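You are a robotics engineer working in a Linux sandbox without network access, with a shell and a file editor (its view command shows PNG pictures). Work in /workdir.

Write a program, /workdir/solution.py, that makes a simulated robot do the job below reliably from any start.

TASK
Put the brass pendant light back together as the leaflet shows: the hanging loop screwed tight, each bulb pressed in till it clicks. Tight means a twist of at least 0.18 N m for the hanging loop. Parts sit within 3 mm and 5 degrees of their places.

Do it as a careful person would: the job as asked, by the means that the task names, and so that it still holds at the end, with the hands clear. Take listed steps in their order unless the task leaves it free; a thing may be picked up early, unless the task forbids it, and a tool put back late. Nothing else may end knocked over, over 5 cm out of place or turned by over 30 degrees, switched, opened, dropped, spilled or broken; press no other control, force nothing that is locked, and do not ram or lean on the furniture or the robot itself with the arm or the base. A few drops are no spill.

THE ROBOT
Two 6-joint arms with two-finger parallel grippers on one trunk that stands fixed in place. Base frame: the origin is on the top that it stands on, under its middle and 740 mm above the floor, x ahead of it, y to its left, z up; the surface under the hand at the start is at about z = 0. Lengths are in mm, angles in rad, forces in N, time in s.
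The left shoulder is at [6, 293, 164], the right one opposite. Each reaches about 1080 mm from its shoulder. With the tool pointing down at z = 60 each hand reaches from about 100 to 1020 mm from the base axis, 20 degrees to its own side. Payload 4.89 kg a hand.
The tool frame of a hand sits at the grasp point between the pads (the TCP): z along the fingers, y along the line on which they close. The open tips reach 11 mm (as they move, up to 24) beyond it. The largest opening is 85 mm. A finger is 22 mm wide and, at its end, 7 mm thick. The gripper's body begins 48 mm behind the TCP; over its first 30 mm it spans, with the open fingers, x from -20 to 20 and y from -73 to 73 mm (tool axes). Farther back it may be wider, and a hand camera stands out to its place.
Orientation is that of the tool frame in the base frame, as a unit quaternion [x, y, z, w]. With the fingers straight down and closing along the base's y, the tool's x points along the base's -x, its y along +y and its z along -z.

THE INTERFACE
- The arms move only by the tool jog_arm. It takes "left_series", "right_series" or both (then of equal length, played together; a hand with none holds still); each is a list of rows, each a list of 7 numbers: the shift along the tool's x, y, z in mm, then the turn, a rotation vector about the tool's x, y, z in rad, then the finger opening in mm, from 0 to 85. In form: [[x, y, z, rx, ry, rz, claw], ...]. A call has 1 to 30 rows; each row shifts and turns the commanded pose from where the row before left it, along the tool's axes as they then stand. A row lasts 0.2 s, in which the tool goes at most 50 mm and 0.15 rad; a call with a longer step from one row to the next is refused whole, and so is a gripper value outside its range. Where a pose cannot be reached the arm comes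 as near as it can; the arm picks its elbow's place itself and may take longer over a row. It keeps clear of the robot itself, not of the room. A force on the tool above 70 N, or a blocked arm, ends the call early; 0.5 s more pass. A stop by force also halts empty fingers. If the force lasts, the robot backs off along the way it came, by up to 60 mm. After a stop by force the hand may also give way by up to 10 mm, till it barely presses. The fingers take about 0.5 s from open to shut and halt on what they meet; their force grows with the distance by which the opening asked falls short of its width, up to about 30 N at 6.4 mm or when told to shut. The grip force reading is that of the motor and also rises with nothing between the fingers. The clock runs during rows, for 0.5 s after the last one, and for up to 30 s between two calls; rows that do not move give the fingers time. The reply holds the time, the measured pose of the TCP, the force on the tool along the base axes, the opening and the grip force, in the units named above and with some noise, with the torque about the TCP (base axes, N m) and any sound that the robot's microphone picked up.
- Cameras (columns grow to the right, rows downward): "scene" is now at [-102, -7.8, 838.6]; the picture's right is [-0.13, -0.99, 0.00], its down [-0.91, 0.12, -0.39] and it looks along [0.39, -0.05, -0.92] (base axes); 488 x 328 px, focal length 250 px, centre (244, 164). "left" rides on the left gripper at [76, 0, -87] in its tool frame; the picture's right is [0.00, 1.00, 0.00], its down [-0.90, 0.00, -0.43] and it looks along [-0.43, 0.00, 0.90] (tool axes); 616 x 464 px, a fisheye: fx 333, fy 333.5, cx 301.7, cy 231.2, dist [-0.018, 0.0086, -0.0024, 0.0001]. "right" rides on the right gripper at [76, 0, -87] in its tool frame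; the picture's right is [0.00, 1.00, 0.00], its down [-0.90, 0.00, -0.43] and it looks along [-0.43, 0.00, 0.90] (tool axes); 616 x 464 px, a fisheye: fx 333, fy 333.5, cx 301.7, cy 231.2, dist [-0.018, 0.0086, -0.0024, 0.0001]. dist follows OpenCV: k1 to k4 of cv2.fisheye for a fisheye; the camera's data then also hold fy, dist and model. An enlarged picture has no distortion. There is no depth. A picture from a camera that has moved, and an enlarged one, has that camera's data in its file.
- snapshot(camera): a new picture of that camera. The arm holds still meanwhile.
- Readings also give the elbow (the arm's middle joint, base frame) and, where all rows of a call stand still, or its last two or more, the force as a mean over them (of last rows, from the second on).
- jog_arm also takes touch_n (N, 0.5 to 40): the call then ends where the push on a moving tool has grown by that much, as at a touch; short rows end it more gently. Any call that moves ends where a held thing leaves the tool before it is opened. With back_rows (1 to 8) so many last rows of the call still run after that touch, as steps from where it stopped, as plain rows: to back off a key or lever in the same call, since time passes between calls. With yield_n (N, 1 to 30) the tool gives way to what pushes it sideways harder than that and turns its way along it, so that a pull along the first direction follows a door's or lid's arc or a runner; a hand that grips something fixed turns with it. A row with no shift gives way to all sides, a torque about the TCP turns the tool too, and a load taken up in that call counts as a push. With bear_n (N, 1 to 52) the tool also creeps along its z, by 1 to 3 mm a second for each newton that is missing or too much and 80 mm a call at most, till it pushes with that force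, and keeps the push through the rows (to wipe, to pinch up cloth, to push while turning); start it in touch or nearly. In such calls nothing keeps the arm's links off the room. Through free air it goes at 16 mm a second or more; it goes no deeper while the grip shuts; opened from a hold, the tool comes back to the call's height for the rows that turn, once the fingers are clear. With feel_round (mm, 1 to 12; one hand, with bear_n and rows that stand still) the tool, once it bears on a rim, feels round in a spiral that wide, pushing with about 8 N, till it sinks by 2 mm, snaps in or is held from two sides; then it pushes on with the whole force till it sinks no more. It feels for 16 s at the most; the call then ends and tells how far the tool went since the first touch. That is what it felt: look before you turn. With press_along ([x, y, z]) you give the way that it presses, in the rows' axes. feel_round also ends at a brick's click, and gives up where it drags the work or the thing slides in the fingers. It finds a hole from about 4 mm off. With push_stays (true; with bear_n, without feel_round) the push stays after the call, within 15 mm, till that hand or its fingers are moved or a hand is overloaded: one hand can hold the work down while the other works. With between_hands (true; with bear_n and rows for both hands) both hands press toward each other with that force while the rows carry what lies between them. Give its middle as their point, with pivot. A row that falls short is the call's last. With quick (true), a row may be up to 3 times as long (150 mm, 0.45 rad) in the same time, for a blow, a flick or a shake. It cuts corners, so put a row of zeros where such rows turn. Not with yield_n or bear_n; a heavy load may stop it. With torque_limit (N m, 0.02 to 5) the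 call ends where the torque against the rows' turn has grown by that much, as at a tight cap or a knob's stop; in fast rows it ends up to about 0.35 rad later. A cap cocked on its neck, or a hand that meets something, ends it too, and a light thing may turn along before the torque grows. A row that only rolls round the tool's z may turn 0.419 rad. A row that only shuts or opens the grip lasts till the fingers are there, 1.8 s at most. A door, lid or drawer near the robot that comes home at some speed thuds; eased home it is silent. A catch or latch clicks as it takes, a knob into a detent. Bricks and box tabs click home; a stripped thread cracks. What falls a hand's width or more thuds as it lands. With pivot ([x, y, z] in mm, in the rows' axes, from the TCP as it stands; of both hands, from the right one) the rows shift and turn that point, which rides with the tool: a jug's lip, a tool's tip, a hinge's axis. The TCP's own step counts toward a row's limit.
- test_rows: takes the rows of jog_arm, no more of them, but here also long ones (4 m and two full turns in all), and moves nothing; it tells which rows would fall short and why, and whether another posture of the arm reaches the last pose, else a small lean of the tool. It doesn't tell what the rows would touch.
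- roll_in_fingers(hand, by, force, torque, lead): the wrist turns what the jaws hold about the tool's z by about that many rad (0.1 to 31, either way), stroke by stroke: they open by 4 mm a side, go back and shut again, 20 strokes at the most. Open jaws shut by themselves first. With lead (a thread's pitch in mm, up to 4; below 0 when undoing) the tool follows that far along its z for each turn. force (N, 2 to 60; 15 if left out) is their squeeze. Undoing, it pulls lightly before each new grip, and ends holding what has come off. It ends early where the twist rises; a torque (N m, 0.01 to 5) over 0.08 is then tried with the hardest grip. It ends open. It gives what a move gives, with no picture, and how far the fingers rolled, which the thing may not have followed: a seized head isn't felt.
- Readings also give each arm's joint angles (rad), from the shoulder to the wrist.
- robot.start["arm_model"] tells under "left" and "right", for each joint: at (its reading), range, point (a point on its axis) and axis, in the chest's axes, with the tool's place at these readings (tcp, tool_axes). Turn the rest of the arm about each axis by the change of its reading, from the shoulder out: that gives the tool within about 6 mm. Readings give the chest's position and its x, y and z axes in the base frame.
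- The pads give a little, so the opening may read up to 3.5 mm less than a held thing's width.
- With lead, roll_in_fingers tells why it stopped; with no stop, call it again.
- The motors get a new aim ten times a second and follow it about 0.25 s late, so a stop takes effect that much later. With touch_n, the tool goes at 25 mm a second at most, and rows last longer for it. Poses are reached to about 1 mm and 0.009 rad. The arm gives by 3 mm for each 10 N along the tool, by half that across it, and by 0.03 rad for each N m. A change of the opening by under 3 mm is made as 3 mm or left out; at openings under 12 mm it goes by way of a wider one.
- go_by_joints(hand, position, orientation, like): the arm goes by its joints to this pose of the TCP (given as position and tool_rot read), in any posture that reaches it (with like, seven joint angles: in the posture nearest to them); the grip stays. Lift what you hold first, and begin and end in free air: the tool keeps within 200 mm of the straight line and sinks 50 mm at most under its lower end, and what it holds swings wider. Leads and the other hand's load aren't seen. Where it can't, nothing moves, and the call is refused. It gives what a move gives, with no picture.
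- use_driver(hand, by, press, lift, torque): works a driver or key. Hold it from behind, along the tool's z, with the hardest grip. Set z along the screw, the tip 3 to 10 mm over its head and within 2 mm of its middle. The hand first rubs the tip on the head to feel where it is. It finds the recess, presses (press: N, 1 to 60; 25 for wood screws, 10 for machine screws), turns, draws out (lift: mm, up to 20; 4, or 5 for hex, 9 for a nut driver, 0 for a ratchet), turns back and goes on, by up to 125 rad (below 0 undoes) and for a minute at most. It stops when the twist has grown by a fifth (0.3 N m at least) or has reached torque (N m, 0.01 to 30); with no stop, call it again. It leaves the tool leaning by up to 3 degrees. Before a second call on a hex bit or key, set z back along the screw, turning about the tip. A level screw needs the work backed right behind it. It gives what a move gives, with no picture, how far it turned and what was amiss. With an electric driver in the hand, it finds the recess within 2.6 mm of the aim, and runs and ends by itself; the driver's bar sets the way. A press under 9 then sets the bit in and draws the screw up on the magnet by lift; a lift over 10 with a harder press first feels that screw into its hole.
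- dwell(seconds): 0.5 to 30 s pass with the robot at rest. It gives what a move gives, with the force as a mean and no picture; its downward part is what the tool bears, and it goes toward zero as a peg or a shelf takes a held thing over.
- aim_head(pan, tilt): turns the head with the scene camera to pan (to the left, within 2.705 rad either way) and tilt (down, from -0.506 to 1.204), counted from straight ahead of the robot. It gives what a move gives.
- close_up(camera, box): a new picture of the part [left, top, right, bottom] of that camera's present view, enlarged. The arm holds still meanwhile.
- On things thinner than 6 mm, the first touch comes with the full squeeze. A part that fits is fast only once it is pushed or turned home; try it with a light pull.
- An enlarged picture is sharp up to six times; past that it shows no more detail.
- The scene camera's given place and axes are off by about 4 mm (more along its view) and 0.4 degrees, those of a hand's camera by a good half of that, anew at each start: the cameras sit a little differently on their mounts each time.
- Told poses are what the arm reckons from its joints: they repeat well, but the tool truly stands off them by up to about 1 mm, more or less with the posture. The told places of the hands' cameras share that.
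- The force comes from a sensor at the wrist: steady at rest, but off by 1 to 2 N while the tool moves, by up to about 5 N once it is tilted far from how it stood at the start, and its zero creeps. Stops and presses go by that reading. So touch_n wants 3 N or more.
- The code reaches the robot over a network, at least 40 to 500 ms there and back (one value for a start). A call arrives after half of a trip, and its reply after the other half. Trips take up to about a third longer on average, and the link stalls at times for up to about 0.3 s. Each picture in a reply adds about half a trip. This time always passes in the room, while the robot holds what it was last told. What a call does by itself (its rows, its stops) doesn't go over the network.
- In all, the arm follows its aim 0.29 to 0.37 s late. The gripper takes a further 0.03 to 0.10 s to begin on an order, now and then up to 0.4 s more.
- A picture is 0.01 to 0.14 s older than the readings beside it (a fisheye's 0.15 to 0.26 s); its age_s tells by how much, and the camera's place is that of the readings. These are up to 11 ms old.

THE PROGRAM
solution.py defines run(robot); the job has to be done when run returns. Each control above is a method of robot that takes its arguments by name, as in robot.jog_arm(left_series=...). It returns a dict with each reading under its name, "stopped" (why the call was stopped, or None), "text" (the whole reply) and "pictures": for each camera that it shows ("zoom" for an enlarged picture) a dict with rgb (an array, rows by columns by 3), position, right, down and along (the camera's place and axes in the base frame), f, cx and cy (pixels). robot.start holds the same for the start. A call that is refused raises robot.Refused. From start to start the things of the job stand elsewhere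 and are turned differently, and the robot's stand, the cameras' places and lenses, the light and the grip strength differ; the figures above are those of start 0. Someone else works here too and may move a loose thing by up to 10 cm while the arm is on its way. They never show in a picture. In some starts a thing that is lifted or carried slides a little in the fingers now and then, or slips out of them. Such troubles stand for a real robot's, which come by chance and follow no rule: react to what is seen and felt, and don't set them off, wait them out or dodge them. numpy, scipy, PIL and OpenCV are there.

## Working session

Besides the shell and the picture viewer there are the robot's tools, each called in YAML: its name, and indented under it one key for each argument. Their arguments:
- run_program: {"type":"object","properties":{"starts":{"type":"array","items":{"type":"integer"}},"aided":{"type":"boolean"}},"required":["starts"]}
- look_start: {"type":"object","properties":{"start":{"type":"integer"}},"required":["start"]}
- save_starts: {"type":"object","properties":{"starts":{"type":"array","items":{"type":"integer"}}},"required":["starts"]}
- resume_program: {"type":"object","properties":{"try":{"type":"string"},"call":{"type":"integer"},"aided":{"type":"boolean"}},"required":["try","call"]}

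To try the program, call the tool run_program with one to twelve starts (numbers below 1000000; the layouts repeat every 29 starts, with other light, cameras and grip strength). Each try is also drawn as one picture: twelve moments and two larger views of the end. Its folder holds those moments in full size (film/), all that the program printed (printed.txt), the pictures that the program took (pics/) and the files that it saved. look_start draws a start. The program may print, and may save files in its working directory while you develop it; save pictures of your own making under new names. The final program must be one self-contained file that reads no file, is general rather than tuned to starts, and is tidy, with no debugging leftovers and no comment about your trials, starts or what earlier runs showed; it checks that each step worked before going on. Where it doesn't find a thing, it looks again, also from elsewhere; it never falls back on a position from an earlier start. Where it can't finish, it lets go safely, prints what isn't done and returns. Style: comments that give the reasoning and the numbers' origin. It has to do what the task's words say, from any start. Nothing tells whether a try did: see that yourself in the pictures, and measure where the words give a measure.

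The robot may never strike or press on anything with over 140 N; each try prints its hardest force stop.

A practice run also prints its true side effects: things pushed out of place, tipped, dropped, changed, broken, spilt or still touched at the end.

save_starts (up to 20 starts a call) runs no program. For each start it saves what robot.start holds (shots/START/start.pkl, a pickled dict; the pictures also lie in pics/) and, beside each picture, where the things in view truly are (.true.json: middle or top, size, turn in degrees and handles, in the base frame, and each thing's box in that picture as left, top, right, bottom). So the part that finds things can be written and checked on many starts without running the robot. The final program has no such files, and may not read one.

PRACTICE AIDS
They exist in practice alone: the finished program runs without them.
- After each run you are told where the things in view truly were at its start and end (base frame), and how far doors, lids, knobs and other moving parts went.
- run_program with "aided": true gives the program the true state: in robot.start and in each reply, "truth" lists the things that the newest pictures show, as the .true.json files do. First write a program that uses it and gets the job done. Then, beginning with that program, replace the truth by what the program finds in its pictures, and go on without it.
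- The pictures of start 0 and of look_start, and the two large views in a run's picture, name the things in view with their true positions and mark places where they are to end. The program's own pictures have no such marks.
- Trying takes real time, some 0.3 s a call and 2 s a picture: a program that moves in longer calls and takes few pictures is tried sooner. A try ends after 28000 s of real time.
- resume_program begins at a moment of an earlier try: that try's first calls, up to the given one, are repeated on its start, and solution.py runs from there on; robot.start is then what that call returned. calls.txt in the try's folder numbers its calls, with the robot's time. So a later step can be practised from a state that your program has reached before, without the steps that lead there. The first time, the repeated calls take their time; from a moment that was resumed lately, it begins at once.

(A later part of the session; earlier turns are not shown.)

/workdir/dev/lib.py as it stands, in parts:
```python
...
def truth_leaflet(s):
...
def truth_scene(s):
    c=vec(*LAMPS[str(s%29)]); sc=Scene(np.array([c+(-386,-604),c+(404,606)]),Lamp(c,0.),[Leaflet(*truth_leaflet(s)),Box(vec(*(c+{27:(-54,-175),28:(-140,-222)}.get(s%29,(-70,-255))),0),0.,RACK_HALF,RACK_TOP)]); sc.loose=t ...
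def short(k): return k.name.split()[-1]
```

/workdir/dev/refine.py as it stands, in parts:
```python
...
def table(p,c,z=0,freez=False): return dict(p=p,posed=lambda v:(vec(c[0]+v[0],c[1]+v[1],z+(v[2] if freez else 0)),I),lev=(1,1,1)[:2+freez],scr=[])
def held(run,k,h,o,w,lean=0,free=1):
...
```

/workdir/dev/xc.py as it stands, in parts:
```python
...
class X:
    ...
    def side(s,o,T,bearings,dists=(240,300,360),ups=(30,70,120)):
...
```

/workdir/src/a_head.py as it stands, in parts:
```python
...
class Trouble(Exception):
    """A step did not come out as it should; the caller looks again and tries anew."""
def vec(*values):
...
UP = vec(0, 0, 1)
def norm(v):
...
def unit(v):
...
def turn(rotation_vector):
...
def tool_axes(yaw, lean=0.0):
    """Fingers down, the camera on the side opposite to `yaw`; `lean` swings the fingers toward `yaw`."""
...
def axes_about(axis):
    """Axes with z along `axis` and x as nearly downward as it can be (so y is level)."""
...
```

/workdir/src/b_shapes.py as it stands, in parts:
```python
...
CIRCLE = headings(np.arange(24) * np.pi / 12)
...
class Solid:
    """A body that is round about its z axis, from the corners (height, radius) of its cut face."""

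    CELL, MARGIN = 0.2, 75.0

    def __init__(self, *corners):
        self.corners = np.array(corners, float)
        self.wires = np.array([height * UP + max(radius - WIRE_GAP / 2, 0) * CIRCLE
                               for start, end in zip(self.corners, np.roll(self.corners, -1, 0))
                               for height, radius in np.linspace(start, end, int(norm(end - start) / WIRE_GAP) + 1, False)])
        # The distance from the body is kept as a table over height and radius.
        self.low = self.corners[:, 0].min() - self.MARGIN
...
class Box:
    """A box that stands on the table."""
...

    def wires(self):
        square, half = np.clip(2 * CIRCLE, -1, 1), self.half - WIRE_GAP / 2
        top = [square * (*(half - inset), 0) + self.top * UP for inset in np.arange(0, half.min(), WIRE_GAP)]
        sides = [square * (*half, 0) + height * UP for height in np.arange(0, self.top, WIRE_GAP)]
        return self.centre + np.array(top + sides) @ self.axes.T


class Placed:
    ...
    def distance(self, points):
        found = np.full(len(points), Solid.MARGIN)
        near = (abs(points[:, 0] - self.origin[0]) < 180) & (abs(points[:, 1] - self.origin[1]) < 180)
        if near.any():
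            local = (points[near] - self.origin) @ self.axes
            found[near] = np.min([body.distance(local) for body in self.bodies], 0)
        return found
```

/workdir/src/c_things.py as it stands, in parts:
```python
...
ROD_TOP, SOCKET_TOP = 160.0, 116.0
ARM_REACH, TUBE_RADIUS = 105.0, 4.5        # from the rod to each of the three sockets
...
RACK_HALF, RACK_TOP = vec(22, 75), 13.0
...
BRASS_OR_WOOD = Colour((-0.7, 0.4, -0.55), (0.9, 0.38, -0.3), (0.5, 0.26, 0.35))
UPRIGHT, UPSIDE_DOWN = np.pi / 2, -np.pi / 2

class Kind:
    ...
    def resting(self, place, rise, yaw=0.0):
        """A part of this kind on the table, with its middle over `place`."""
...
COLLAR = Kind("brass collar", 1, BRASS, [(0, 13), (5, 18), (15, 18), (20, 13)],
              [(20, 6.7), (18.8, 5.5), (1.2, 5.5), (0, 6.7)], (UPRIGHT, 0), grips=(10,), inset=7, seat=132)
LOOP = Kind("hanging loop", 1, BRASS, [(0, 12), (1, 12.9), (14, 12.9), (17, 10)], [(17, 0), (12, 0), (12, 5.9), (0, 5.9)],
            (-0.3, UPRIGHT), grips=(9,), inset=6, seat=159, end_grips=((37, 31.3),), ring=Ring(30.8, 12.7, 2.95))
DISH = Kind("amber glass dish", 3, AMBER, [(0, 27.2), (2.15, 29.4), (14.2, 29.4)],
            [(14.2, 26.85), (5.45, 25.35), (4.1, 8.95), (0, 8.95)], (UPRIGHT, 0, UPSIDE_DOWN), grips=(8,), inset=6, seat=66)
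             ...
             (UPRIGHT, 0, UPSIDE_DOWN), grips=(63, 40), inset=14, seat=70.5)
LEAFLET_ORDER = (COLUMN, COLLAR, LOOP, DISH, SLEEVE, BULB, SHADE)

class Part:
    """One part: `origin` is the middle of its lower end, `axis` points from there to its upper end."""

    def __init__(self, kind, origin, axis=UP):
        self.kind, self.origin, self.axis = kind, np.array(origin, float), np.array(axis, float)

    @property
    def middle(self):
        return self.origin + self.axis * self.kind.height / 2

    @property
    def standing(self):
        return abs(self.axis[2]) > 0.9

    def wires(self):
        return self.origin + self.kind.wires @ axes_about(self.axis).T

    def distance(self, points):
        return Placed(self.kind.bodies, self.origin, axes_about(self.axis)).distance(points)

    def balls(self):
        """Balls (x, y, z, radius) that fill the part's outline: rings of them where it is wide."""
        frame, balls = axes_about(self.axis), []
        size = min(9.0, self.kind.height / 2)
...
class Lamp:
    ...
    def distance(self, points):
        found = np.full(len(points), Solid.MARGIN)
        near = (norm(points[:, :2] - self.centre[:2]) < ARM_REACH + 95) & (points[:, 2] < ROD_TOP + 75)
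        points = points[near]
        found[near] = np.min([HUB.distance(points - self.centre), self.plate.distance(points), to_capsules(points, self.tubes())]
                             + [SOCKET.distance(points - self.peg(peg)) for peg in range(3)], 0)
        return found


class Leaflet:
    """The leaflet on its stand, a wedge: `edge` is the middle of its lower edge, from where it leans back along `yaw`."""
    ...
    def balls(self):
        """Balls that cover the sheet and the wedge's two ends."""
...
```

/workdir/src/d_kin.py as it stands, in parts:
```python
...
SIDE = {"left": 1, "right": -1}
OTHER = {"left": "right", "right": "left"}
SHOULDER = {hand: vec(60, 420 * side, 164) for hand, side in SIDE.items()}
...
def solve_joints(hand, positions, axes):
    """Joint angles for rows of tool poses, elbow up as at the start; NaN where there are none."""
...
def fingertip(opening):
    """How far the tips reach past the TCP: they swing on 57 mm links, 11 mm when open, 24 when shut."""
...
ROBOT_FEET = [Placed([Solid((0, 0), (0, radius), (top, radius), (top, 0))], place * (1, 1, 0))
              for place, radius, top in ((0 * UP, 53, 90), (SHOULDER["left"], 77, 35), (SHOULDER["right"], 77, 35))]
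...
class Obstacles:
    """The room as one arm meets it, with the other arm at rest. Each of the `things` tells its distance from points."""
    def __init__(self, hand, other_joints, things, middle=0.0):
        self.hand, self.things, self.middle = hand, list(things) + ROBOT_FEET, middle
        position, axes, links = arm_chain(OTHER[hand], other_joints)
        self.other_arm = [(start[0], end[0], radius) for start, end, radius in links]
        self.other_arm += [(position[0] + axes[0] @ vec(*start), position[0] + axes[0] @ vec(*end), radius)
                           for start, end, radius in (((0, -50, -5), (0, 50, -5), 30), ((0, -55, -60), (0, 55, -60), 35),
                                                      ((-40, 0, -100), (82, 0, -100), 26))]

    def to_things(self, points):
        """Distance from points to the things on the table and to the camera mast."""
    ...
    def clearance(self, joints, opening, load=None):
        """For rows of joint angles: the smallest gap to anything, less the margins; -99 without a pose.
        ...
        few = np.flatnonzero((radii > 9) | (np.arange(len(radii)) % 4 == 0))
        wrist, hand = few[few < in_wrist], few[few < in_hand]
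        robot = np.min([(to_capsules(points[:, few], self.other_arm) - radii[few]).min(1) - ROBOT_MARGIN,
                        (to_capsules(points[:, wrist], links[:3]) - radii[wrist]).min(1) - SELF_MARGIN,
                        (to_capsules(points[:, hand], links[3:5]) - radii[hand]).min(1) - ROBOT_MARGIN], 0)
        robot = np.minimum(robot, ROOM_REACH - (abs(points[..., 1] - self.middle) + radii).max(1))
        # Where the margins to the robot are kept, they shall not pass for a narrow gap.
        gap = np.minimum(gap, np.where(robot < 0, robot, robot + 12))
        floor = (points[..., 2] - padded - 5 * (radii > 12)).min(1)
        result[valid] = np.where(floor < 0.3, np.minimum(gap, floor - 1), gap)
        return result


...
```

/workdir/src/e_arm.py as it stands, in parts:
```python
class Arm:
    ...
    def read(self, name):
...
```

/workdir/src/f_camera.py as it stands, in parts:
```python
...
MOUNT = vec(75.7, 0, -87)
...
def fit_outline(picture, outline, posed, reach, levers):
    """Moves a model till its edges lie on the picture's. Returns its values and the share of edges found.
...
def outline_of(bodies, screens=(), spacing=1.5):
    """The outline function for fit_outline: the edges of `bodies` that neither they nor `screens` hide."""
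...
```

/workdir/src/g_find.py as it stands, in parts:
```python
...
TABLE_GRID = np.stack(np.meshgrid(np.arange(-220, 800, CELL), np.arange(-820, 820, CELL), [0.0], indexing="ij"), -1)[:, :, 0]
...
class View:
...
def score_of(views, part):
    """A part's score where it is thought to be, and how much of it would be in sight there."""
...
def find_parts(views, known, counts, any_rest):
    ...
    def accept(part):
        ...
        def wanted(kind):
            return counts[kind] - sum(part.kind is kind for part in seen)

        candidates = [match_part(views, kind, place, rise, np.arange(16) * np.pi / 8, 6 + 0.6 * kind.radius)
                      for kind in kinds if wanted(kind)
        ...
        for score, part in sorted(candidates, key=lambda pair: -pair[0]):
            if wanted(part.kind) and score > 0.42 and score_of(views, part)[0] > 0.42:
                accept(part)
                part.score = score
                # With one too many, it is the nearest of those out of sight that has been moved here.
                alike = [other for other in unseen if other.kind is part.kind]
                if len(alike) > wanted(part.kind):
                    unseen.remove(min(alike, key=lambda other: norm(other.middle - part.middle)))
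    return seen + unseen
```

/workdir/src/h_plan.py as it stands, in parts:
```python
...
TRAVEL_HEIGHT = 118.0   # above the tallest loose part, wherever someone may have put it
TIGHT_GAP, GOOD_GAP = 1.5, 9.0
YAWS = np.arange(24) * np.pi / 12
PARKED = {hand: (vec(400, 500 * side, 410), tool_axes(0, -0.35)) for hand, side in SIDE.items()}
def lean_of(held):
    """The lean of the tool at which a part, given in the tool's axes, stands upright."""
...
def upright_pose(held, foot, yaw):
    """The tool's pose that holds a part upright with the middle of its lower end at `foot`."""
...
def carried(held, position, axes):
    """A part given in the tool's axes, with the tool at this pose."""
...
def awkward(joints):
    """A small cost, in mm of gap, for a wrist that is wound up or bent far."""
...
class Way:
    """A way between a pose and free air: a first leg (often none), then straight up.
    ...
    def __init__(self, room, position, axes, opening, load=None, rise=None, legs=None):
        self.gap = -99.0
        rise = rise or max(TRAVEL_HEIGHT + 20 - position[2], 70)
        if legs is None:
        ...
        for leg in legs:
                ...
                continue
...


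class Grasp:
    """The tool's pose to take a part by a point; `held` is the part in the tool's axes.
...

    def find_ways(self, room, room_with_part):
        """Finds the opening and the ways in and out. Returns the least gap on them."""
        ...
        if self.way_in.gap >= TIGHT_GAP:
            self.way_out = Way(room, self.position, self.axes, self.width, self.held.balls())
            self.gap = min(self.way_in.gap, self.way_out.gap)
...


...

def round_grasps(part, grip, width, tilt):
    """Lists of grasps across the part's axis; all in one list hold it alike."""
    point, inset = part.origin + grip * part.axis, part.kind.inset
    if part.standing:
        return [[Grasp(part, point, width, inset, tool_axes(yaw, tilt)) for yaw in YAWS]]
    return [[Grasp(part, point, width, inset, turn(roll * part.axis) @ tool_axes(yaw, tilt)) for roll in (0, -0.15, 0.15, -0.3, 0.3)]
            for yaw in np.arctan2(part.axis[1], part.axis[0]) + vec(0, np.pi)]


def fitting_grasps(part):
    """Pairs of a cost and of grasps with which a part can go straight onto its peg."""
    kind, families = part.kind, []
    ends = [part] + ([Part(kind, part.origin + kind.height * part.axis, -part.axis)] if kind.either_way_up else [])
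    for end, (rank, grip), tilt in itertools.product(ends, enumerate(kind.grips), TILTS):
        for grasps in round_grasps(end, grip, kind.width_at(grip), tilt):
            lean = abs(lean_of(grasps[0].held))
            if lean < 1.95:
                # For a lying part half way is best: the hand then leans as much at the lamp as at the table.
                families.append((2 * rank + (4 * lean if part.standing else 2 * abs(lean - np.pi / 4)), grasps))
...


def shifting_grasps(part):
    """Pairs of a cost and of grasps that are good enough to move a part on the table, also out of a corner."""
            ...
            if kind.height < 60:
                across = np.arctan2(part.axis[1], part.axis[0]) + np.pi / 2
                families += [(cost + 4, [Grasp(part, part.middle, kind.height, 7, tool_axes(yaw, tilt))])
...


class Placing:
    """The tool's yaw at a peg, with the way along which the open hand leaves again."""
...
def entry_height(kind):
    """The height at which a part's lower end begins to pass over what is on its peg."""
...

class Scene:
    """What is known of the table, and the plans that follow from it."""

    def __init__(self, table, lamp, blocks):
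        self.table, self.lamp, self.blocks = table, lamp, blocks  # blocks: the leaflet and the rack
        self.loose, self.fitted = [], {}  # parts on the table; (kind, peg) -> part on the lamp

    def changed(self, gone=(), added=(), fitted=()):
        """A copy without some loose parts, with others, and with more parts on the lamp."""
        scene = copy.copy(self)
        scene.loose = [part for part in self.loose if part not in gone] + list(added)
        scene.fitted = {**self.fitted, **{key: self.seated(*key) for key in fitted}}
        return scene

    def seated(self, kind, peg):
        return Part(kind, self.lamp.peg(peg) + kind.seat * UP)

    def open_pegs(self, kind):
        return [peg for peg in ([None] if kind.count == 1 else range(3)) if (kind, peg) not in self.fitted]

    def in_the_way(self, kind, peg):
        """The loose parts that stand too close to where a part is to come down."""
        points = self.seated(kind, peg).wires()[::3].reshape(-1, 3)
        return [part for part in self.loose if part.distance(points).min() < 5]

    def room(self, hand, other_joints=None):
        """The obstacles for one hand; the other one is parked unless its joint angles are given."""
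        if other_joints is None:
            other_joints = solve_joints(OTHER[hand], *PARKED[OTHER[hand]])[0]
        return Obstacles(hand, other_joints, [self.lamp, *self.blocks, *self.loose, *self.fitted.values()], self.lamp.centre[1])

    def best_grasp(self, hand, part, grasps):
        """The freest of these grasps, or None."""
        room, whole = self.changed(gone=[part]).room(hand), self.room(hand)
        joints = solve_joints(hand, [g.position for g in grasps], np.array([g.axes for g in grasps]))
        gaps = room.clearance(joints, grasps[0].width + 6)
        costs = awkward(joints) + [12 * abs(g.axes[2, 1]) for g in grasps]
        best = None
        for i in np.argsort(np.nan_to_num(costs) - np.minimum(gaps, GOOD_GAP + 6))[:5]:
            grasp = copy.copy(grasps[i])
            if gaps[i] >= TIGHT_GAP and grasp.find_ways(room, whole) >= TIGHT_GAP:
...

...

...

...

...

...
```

```bash
cd /workdir; cp -r src /tmp/src_bak2
python3 - <<'E'
import re
def sub(f,a,b,n=1):
    s=open(f).read(); assert s.count(a)>=1,(f,a); open(f,'w').write(s.replace(a,b) if n==0 else s.replace(a,b,n))
sub('src/b_shapes.py','CELL, MARGIN = 0.2, 75.0','CELL, MARGIN = 0.2, 95.0  # the margin is more than the thickest link of an arm needs')
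sub('src/b_shapes.py','< 180) & (abs(points[:, 1] - self.origin[1]) < 180)','< 200) & (abs(points[:, 1] - self.origin[1]) < 200)')
sub('src/c_things.py','< ARM_REACH + 95) & (points[:, 2] < ROD_TOP + 75)','< ARM_REACH + 17 + Solid.MARGIN) & (points[:, 2] < ROD_TOP + Solid.MARGIN)')
sub('src/c_things.py','UPRIGHT, UPSIDE_DOWN = np.pi / 2, -np.pi / 2',"""# Upright is a hair off the vertical, so that an axis still tells which way the loop's ring faces.
UPRIGHT, UPSIDE_DOWN = np.pi / 2 - 1e-4, -np.pi / 2""")
sub('src/c_things.py','(-0.3, UPRIGHT), grips=(9,)','(-0.3, UPRIGHT), grips=(8,)')
sub('src/c_things.py','LEAFLET_ORDER = (','LOOP_TIGHT = COLLAR.seat + COLLAR.height  # from its seat on the rod\'s end it screws down onto the collar\nLEAFLET_ORDER = (')
sub('src/c_things.py','''        self.kind, self.origin, self.axis = kind, np.array(origin, float), np.array(axis, float)
''','''        self.kind, self.origin, self.axis = kind, np.array(origin, float), np.array(axis, float)
        self.ready = False  # whether it is known to be within reach when its turn comes
''')
sub('src/c_things.py','''    def wires(self):
        return self.origin + self.kind.wires @''','''    @property
    def rise(self):
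        return np.arcsin(np.clip(self.axis[2], -1, 1))

    @property
    def yaw(self):
        return np.arctan2(self.axis[1], self.axis[0])

    def wires(self):
        return self.origin + self.kind.wires @''')
sub('src/d_kin.py','''        self.hand, self.things, self.middle = hand, list(things) + ROBOT_FEET, middle
''','''        self.hand, self.things, self.middle = hand, list(things) + ROBOT_FEET, middle
        self.level = -np.inf  # a height that the hand and the wrist shall stay above
''')
sub('src/d_kin.py','''        floor = (points[..., 2]''','''        gap = np.minimum(gap, (points[..., 2] - radii)[:, :in_wrist].min(1) - self.level)
        floor = (points[..., 2]''')
sub('src/g_find.py','''            if wanted(part.kind) and score > 0.42 and score_of(views, part)[0] > 0.42:
                accept(part)
                part.score = score
                # With one too many, it is the nearest of those out of sight that has been moved here.
                alike = [other for other in unseen if other.kind is part.kind]
                if len(alike) > wanted(part.kind):
                    unseen.remove(min(alike, key=lambda other: norm(other.middle - part.middle)))
''','''            if wanted(part.kind) and score > 0.42 and score_of(views, part)[0] > 0.42:
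                # If none is missing, this can only be one from out of sight that was moved, by 10 cm at most.
                alike = sorted((other for other in unseen if other.kind is part.kind), key=lambda other: norm(other.middle - part.middle))
                if len(alike) == wanted(part.kind):
                    if norm(alike[0].middle - part.middle) > 115:
                        continue
                    unseen.remove(alike[0])
                accept(part)
''')
E
cat > src/g_fit.py <<'E'
# ----------------------------------------------------------------------------------------------
# Close measurements in enlarged pictures. Each gives its result and the share of the edges found.
# ----------------------------------------------------------------------------------------------

CLEAR_SHARE = 0.3  # a model that lies on its part finds 0.4 to 0.8 of its edges, one beside it about 0.15


class Screen:
    """What may hide a part, in the part's own axes. `hiding` gives the distance from points in the picture's frame."""

    def __init__(self, hiding, origin, axes):
        self.hiding, self.origin, self.axes = hiding, origin, axes

    def distance(self, points):
        return self.hiding(self.origin + points.reshape(-1, 3) @ self.axes.T).reshape(points.shape[:-1])


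def to_fingers(points, opening):
    """Distance from points in the tool's axes to the fingers, taken as two blocks."""
    x, y, z = points.T
    return np.max([abs(x) - 11.7, abs(abs(y) - opening / 2 - 7) - 7.5, z - fingertip(opening) - 0.7], 0)


def fit_peg(picture, body, foot):
    """Measures the foot point of the rod or of a socket, seen from straight above."""
    values, share = fit_outline(picture, outline_of([body], spacing=1.0), lambda v: (foot + (*v, 0), np.eye(3)), (7, 7), (1, 1))
    return foot + (*values, 0), share


def fit_resting(picture, part, hiding, reach):
    """Measures a part on the table, where it can only slide and turn about the vertical."""
    kind, frame = part.kind, axes_about(part.axis)
    count = 2 if part.standing and kind is not LOOP else 3

    def posed(values):
        axes = turn(values[2:].sum() * UP) @ frame
        return part.middle + (*values[:2], 0) - axes[:, 2] * kind.height / 2, axes

    outline = outline_of(kind.bodies, [Screen(hiding, part.origin, frame)])
    lever = max(kind.radius, kind.height / 3)
    values, share = fit_outline(picture, outline, posed, vec(reach, reach, reach / lever)[:count], (1, 1, lever)[:count])
    origin, axes = posed(values)
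    return Part(kind, origin, axes[:, 2]), share


def fit_held(picture, held, opening, reach):
    """Measures a part between the pads, in a picture that is placed in the tool's axes.

    The pads leave it free to slide along x and z and to swing about y.
    """
    kind = held.kind
    grip = np.clip((vec(0, 0, fingertip(opening) - kind.inset) - held.origin) @ held.axis, 0, kind.height)
    across = vec(1, 0, 0) if kind is LOOP and abs(held.axis[2]) > 0.9 else vec(0, 1, 0)  # where the ring lies
    level = unit(np.cross(across, held.axis))
    frame = np.stack([level, np.cross(held.axis, level), held.axis], 1)

    def posed(values):
        axes = turn(vec(0, values[2], 0)) @ frame
        return held.origin + grip * (held.axis - axes[:, 2]) + vec(values[0], 0, values[1]), axes

    outline = outline_of(kind.bodies, [Screen(lambda points: to_fingers(points, opening), held.origin, frame)])
    lever = max(kind.radius, kind.height / 3)
    values, share = fit_outline(picture, outline, posed, reach * vec(1, 1, 0.04), (1, 1, lever))
    # Along the line of sight one picture is good to some 1.5 mm only, less than the grasp itself
    # is. That part of a slide is believed as far as the part has plainly slid across the picture.
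    sight = unit((held.middle - picture.position)[::2])
    along = values[:2] @ sight
    values[:2] -= sight * along / (1 + (max(norm(values[:2] - along * sight), abs(along) / 2) / 2) ** 4)
    origin, axes = posed(values)
    return Part(kind, origin, axes[:, 2]), share


def fit_seated(picture, part, hiding):
    """Measures how far above its expected height a part on a peg stands, seen aslant."""
    frame, aside = axes_about(part.axis), unit(np.cross(UP, part.origin - picture.position))
    outline = outline_of(part.kind.bodies, [Screen(hiding, part.origin, frame)])
    values, share = fit_outline(picture, outline, lambda v: (part.origin + v[0] * aside + (v[1] + 5) * UP, frame), (3, 10), (1, 1))
    return values[1] + 5, share


E
python3 - <<'E'
def sub(f,a,b,n=1):
    s=open(f).read(); assert s.count(a)>=1,(f,a); open(f,'w').write(s.replace(a,b,n))
f='/workdir/src/h_plan.py'
sub(f,"rise = rise or max(TRAVEL_HEIGHT + 20 - position[2], 70)","rise = rise or max(TRAVEL_HEIGHT + 20 - position[2], 60)")
sub(f,"self.way_out = Way(room, self.position, self.axes, self.width, self.held.balls())","self.way_out = Way(room, self.position, self.axes, self.width, self.held.balls(), rise=TRAVEL_HEIGHT + 5)")
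sub(f,'''    def find_ways(self''','''    def follow(self, before):
        """Moves along with its part, which was measured anew and lay as `before` till then."""
        spin = turn((self.part.yaw - before.yaw) * UP) if not self.part.standing or self.part.kind is LOOP else np.eye(3)
        self.position, self.axes = self.part.middle + spin @ (self.position - before.middle), spin @ self.axes

    def find_ways(self''')
s=open(f).read()
a=s.index('def round_grasps'); b=s.index('def fitting_grasps')
s=s[:a]+'''def round_grasps(part, grip, width, tilt):
    """Lists of grasps across the part's axis; all in one list hold it alike."""
    point, inset = part.origin + grip * part.axis, part.kind.inset
    if part.standing:
        yaws = YAWS if part.kind is not LOOP else part.yaw + vec(-1, 1) * np.pi / 2  # the pads either side of its ring
        return [[Grasp(part, point, width, inset, tool_axes(yaw, tilt)) for yaw in yaws]] if part.kind is not LOOP or not tilt else []
    families = [[Grasp(part, point, width, inset, turn(roll * part.axis) @ tool_axes(yaw, tilt)) for roll in (0, -0.15, 0.15, -0.3, 0.3)]
                for yaw in part.yaw + vec(0, np.pi)]
    # Pads that lie along the loop would meet its ring, which is wider than its nut.
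    return [grasps for grasps in families if part.kind is not LOOP or abs(lean_of(grasps[0].held)) > 1.05]


'''+s[b:]
s=s.replace('''    ends = [part] + ([Part(kind, part.origin + kind.height * part.axis, -part.axis)] if kind.either_way_up else [])
''','''    ends = [part] + ([Part(kind, part.origin + kind.height * part.axis, -part.axis)] if kind.either_way_up and not part.standing else [])
''').replace('''            if lean < 1.95:
''','''            for grasp in grasps:
                grasp.part = part
            if lean < 1.95:
''').replace("across = np.arctan2(part.axis[1], part.axis[0]) + np.pi / 2","across = part.yaw + np.pi / 2")
a=s.index('class Scene:')
s=s[:a]+'''class Scene:
    """What is known of the table, and the plans that follow from it."""

    def __init__(self, table, lamp, leaflet, rack):
        self.table, self.lamp, self.leaflet, self.rack = table, lamp, leaflet, rack
        self.loose, self.fitted = [], {}  # parts on the table; (kind, peg) -> part on the lamp
        self.failed = []                  # (hand, position, axes) of grasps and placings not to try again

    def changed(self, gone=(), added=(), fitted=()):
        """A copy without some loose parts, with others, and with more parts on the lamp."""
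        scene = copy.copy(self)
        scene.loose = [part for part in self.loose if part not in gone] + list(added)
        scene.fitted = {**self.fitted, **{key: self.seated(*key) for key in fitted}}
        return scene

    def seated(self, kind, peg):
        return Part(kind, self.lamp.peg(peg) + kind.seat * UP)

    def open_pegs(self, kind):
        return [peg for peg in ([None] if kind.count == 1 else range(3)) if (kind, peg) not in self.fitted]

    def missing(self, kind):
        return len(self.open_pegs(kind)) - sum(part.kind is kind for part in self.loose)

    def near_lamp(self, part):
        return min(norm((part.middle - self.lamp.peg(peg))[:2]) for peg in (None, 0, 1, 2)) < 100

    def in_the_way(self, kind, peg):
        """The loose parts that stand too close to where a part is to come down."""
        points = self.seated(kind, peg).wires()[::3].reshape(-1, 3)
        return [part for part in self.loose if part.distance(points).min() < 5]

    def has_failed(self, hand, position, axes):
        return any(hand == other and norm(position - place) < 12 and norm(axes - turned).max() < 0.12
                   for other, place, turned in self.failed)

    def room(self, hand, other_joints=None):
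        """The obstacles for one hand; the other one is parked unless its joint angles are given."""
        if other_joints is None:
            other_joints = solve_joints(OTHER[hand], *PARKED[OTHER[hand]])[0]
        things = [self.lamp, self.leaflet, self.rack, *self.loose, *self.fitted.values()]
        return Obstacles(hand, other_joints, [thing for thing in things if thing], self.lamp.centre[1])

    def hands_for(self, place):
        return sorted(SIDE, key=lambda hand: -SIDE[hand] * (place[1] + 0.3 * self.lamp.centre[1]))

    def viewpoints(self, hand, part, yaw):
        """Yields poses from which the hand's camera looks down on a part, the freest sight first."""
        rest, room, options = self.changed(gone=[part]).room(hand), self.room(hand), []
        marks = part.wires().reshape(-1, 3)[::53]
        marks = marks[marks[:, 2] >= np.median(marks[:, 2])]
        for aside in (0 * UP, *(75 * CIRCLE[::4])):
            sight = np.linspace(marks, part.middle + aside + 260 * UP, 45)
            hidden = (rest.to_things(sight.reshape(-1, 3)).reshape(sight.shape[:2]) < -1).any(0).mean()
            # Leaning back a little puts what lies under the camera well inside its picture.
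            poses = [(part.middle + aside + height * UP - axes @ MOUNT, axes) for height in (235, 300)
                     for axes in (tool_axes(yaw + spin * np.pi / 4, -0.2) for spin in (0, 1, -1, 2, -2, 4))]
            gaps = room.clearance(solve_joints(hand, *map(np.array, zip(*poses))), 85)
            options += [(hidden + norm(aside) / 500, pose) for pose, gap in zip(poses, gaps) if gap > GOOD_GAP + 3][:1]
        return [pose for _, pose in sorted(options, key=lambda option: option[0])]

    # Taking a part and bringing it onto its peg

    def best_grasp(self, hand, part, grasps):
        """The freest of these grasps, or None."""
        room, whole = self.changed(gone=[part]).room(hand), self.room(hand)
        joints = solve_joints(hand, [g.position for g in grasps], np.array([g.axes for g in grasps]))
        gaps = room.clearance(joints, grasps[0].width + 6)
        gaps[[self.has_failed(hand, g.position, g.axes) for g in grasps]] = -99
        costs = awkward(joints) + [12 * abs(g.axes[2, 1]) for g in grasps]
        best = None
        for i in np.argsort(np.nan_to_num(costs) - np.minimum(gaps, GOOD_GAP + 6))[:5]:
            grasp = copy.copy(grasps[i])
            if gaps[i] >= TIGHT_GAP and grasp.find_ways(room, whole) >= TIGHT_GAP:
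                # The way in counts the part itself, which is 4 to 7 mm from the fingers.
                grasp.merit = min(gaps[i], GOOD_GAP) + min(grasp.gap, 5) - costs[i] - 2 * bool(norm(grasp.way_out.corners[0]))
                if best is None or grasp.merit > best.merit:
                    best = grasp
                if grasp.gap > 4:
                    break
        return best

    def placings(self, hand, held, width):
        """The ways to bring a held part down onto a free peg, the freest first."""
        kind, room, found = held.kind, self.room(hand), []
        travel = entry_height(kind) + HOVER - kind.seat
        for peg in self.open_pegs(kind):
            if self.in_the_way(kind, peg):
                continue
            poses = [upright_pose(held, self.seated(kind, peg).origin, yaw) for yaw in YAWS]
            joints = solve_joints(hand, *map(np.array, zip(*poses)))
            gaps = room.clearance(joints, width + 8)
            gaps[[self.has_failed(hand, *pose) for pose in poses]] = -99
            merits = np.minimum(gaps, GOOD_GAP + 6) - np.nan_to_num(awkward(joints))
            after = self.changed(fitted=[(kind, peg)]).room(hand)
            for i in [i for i in np.argsort(-merits) if gaps[i] >= TIGHT_GAP][:3]:
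                position, axes = poses[i]
                down = Way(room, position, axes, width, rise=travel, legs=[0 * UP])
                off = Way(after, position, axes, width + RELEASE, rise=70, legs=[-45 * axes[:, 2], 0 * UP])
                if min(down.gap, off.gap) >= TIGHT_GAP:
                    found.append((merits[i], Placing(peg, YAWS[i], gaps[i], off)))
        return [placing for _, placing in sorted(found, key=lambda pair: -pair[0])]

    def direct_grasp(self, part):
        """The best grasp that brings a part straight onto a free peg, or None. Its merit counts both ends."""
        best, families, rest = None, fitting_grasps(part), self.changed(gone=[part])
        options = [(cost + 2 * rank, hand, grasps) for rank, hand in enumerate(self.hands_for(part.middle)) for cost, grasps in families]
        for cost, hand, grasps in sorted(options, key=lambda option: option[0]):
            if best and best.merit > 2 * GOOD_GAP + 2 - cost:
                break
            grasp = self.best_grasp(hand, part, grasps)
            for placing in rest.placings(hand, grasp.held, grasp.width)[:1] if grasp else ():
                grasp.merit += min(placing.gap, GOOD_GAP) - cost
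                if best is None or grasp.merit > best.merit:
                    best = grasp
        return best

    # Moving a part to a better place on the table

    def free_spots(self, near):
        """Places on the table with room all round, those close to `near` first."""
        places = TABLE_GRID[::10, ::10].reshape(-1, 3)
        places = places[(places[:, 0] > 150) & ((places[:, :2] > self.table[0] + 90) & (places[:, :2] < self.table[1] - 90)).all(1)]
        room = self.room("left")
        space = np.min([room.to_things(places + height * UP) for height in (10, 70)]
                       + [norm(places - self.lamp.centre) - ARM_REACH - 40]
                       + [norm((places - SHOULDER[hand])[:, :2]) - 170 for hand in SIDE], 0)
        order = np.argsort(norm(places - near * (1, 1, 0)) - 4 * np.minimum(space, 90))
        chosen = []
        for place in places[order][space[order] > 50]:
            if all(norm(place - other) > 70 for other in chosen):
                chosen.append(place)
        return chosen[:8]

    def layings(self, grasp, held):
        """Yields (tool position, tool axes, part) for putting down what was taken with this grasp.

        It comes to rest in its usual way if the hand can turn it so, else in the next best.
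        """
        kind, hand, room = held.kind, grasp.hand, self.room(grasp.hand)
        spots, rise_before = self.free_spots(grasp.part.middle), carried(grasp.held, grasp.position, grasp.axes).rise
        for rise in kind.rests:
            if abs(held.axis[1]) < 0.1:
                leans = {round(lean_of(held) + side * (UPRIGHT - rise), 2) for side in (1, -1)}
                tilted = [axes for axes in (tool_axes(0, lean) for lean in leans) if axes[2, 2] < -0.4]
            else:
                tilted = [grasp.axes] if abs(rise - rise_before) < 0.1 else []
            for turn_rank, place, axes in itertools.product(range(12), spots, tilted):
                every = np.array([turn(yaw * UP) @ axes for yaw in YAWS[::2]])
                parts = [kind.resting(place, rise, carried(held, place, turned).yaw) for turned in every]
                positions = np.array([part.origin - turned @ held.origin for part, turned in zip(parts, every)])
                i = np.argsort(awkward(solve_joints(hand, positions, every)))[5 * turn_rank % 12]
                if not self.has_failed(hand, positions[i], every[i]) \\
                        and Way(room, positions[i], every[i], grasp.width + RELEASE, legs=[0 * UP]).gap > GOOD_GAP:
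                    yield positions[i], every[i], parts[i]

    def at_turn_of(self, kind):
        """The scene as it will be when the steps before this kind's are done."""
        earlier = LEAFLET_ORDER[:LEAFLET_ORDER.index(kind)]
        return self.changed(gone=[part for part in self.loose if part.kind in earlier],
                            fitted=[(other, peg) for other in earlier for peg in self.open_pegs(other)])

    def will_do(self, part):
        """Whether a part is out of the way of the others, and can be taken with some ease when its turn comes."""
        if any(part in self.in_the_way(DISH, peg) for peg in self.open_pegs(DISH)):
            return False
        grasp = self.at_turn_of(part.kind).direct_grasp(part)
        return grasp is not None and grasp.gap > 3

    def shifting_grasp(self, part):
        """The best grasp after which a part can be put down where it will do, or None."""
        rest, grasps = self.changed(gone=[part]), []
        for hand, (cost, family) in itertools.product(SIDE, shifting_grasps(part)):
            grasp = self.best_grasp(hand, part, family)
            if grasp:
                grasp.merit -= cost
                grasps.append(grasp)
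        grasps.sort(key=lambda grasp: -grasp.merit)
        for grasp in grasps[:4]:
            if rest.good_laying(grasp, grasp.held):
                return grasp
        # A part that has to be turned over needs two moves; the first only lays it on its side.
        return next((grasp for grasp in grasps for _, _, laid in itertools.islice(rest.layings(grasp, grasp.held), 1)
                     if abs(laid.rise - part.rise) > 1), None)

    def good_laying(self, grasp, held):
        return next((laying for laying in itertools.islice(self.layings(grasp, held), 12)
                     if self.changed(added=laying[2:]).will_do(laying[2])), None)

    def next_move(self, kind):
        """What to do next toward fitting this kind: a grasp, and whether its part goes onto the lamp."""
        # What lies close to the lamp gets harder to reach with each part that is fitted, so it is moved early.
        for part in self.loose:
            if part.kind is not kind and not part.ready and self.near_lamp(part):
                part.ready = self.will_do(part)
                grasp = None if part.ready else self.shifting_grasp(part)
                if grasp:
                    return grasp, False
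        parts = [part for part in self.loose if part.kind is kind]
        grasps = [grasp for grasp in map(self.direct_grasp, parts) if grasp]
        if grasps:
            return max(grasps, key=lambda grasp: grasp.merit + 5 * self.near_lamp(grasp.part)), True
        neighbours = sorted((other for other in self.loose if other not in parts),
                            key=lambda other: min(other.distance(part.middle[None])[0] for part in parts))
        for part in parts + [other for other in neighbours if min(other.distance(part.middle[None])[0] for part in parts) < 80]:
            grasp = self.shifting_grasp(part)
            if grasp:
                return grasp, False
        raise Trouble(f"no way was found to take the {kind.name}")


'''
s=s.replace("YAWS = np.arange(24)","HOVER, RELEASE = 15.0, 12.0  # a part waits so high over its peg; the fingers open by so much to let go\nYAWS = np.arange(24)")
open(f,'w').write(s)
sub('/workdir/dev/lib.py',"[Leaflet(*truth_leaflet(s)),Box(vec(*(c+{27:(-54,-175),28:(-140,-222)}.get(s%29,(-70,-255))),0),0.,RACK_HALF,RACK_TOP)])","Leaflet(*truth_leaflet(s)),Box(vec(*(c+{27:(-54,-175),28:(-140,-222)}.get(s%29,(-70,-255))),0),0.,RACK_HALF,RACK_TOP))")
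E
cat > dev/p1.py <<'E'
from lib import *
for s in map(int,sys.argv[1:]):
    sc=truth_scene(s); t=time.time(); o=[]; n=0
    try:
        for kind in LEAFLET_ORDER:
            while sc.open_pegs(kind):
                g,on=sc.next_move(kind); p=g.part; rest=sc.changed(gone=[p]); n+=1
                if n>30: raise Trouble('endless')
                if on:
                    pl=rest.placings(g.hand,g.held,g.width)[0]; sc=rest.changed(fitted=[(kind,pl.peg)])
                    if g.merit<15 or g.gap<3.5 or kind is LOOP: o.append(f"{short(kind)}:{g.hand[0]}{np.degrees(lean_of(g.held)):.0f}m{g.merit:.0f}g{g.gap:.0f}p{pl.gap:.0f}")
                else:
                    l=rest.good_laying(g,g.held); sc=rest.changed(added=[l[2]])
                    o.append(f"[{short(kind)}>{short(p.kind)} {g.hand[0]} w{g.width:.0f} t{np.degrees(np.arccos(-g.axes[2,2])):.0f} g{g.gap:.1f} by{norm(l[2].middle-p.middle):.0f}]")
    except Trouble as e: o.append(f'**{e}**')
    print(s,*o,f'{time.time()-t:.0f}s',flush=True)
E
cat dev/par.sh; cd dev; time timeout 560 ./par.sh p1.py 0 1 2 3 4 5 6 7
```

```text
#!/bin/bash
# par.sh script args...: splits the args over two processes
s=$1; shift; a=(); b=(); i=0; for x in "$@"; do if ((i++%2)); then b+=($x); else a+=($x); fi; done
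cd /workdir/dev; timeout 560 python3 $s ${a[@]} > /tmp/o1 2>&1 & timeout 560 python3 $s ${b[@]} > /tmp/o2 2>&1; wait; cat /tmp/o1 /tmp/o2
0 loop:r-107m16g7p5 [bulb>bulb r w19 t30 g6.9 by107] 26s
2 loop:r-107m15g7p6 25s
4 [column>bulb l w19 t17 g6.5 by192] [column>bulb r w19 t17 g6.5 by294] loop:r77m19g7p7 25s
6 loop:r-92m19g7p7 [bulb>bulb r w19 t17 g6.9 by388] 22s
1 [column>loop r w26 t47 g7.1 by263] loop:r107m15g7p6 24s
3 [column>shade l w58 t0 g4.8 by125] loop:r62m20g7p7 17s
5 loop:r107m15g6p6 29s
7 [column>bulb l w13 t0 g5.0 by148] loop:r-107m16g6p6 29s
real	1m41.880s
user	3m8.886s
sys	0m0.453s
```

```bash
cd /workdir/dev; timeout 570 ./par.sh p1.py $(seq 8 28)
```

```text
8 loop:r-77m19g7p7 21s
10 [column>bulb l w19 t15 g6.9 by62] [column>loop r w46 t15 g5.0 by256] loop:r62m20g7p7 67s
12 [column>shade l w58 t0 g6.8 by174] loop:r-92m15g6p7 bulb:r-90m14g2p8 22s
14 [column>bulb l w19 t30 g6.8 by162] [column>loop l w26 t33 g5.8 by209] loop:l-92m19g7p7 28s
16 [column>shade l w58 t0 g4.7 by149] [column>bulb r w47 t15 g2.9 by296] loop:r107m17g7p6 20s
18 [column>shade r w58 t0 g4.6 by220] loop:r77m18g7p7 16s
20 [column>bulb l w19 t23 g2.6 by182] loop:r107m16g7p6 35s
22 [column>bulb l w13 t9 g5.0 by197] loop:r107m13g6p6 35s
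24 loop:r62m20g7p7 38s
26 [column>bulb r w13 t9 g6.3 by297] loop:r77m19g7p7 33s
28 loop:r-77m19g7p7 44s
9 loop:r77m18g7p7 27s
11 [column>bulb r w19 t34 g2.3 by301] loop:r-107m18g7p6 21s
13 [column>sleeve l w24 t30 g3.5 by307] [column>bulb r w13 t9 g3.0 by366] loop:r-107m14g6p4 31s
15 [column>shade l w58 t0 g4.7 by125] [column>dish r w6 t0 g2.5 by333] [column>bulb r w19 t30 g6.9 by411] loop:r-92m19g7p7 [bulb>bulb r w47 t45 g6.9 by180] 32s
17 loop:r107m18g7p6 16s
19 [column>sleeve l w24 t0 g5.0 by223] [column>bulb r w19 t23 g6.3 by237] loop:r-77m20g7p7 24s
21 [column>bulb r w19 t34 g3.3 by352] loop:r62m19g7p7 27s
23 loop:r62m20g7p7 16s
25 loop:r62m20g7p7 bulb:r-45m15g7p9 19s
/workdir/dev/p1.py:14: RuntimeWarning: invalid value encountered in arccos
  o.append(f"[{short(kind)}>{short(p.kind)} {g.hand[0]} w{g.width:.0f} t{np.degrees(np.arccos(-g.axes[2,2])):.0f} g{g.gap:.1f} by{norm(l[2].middle-p.middle):.0f}]")
27 [column>bulb l w19 tnan g6.9 by119] loop:r-107m18g7p6 19s
```

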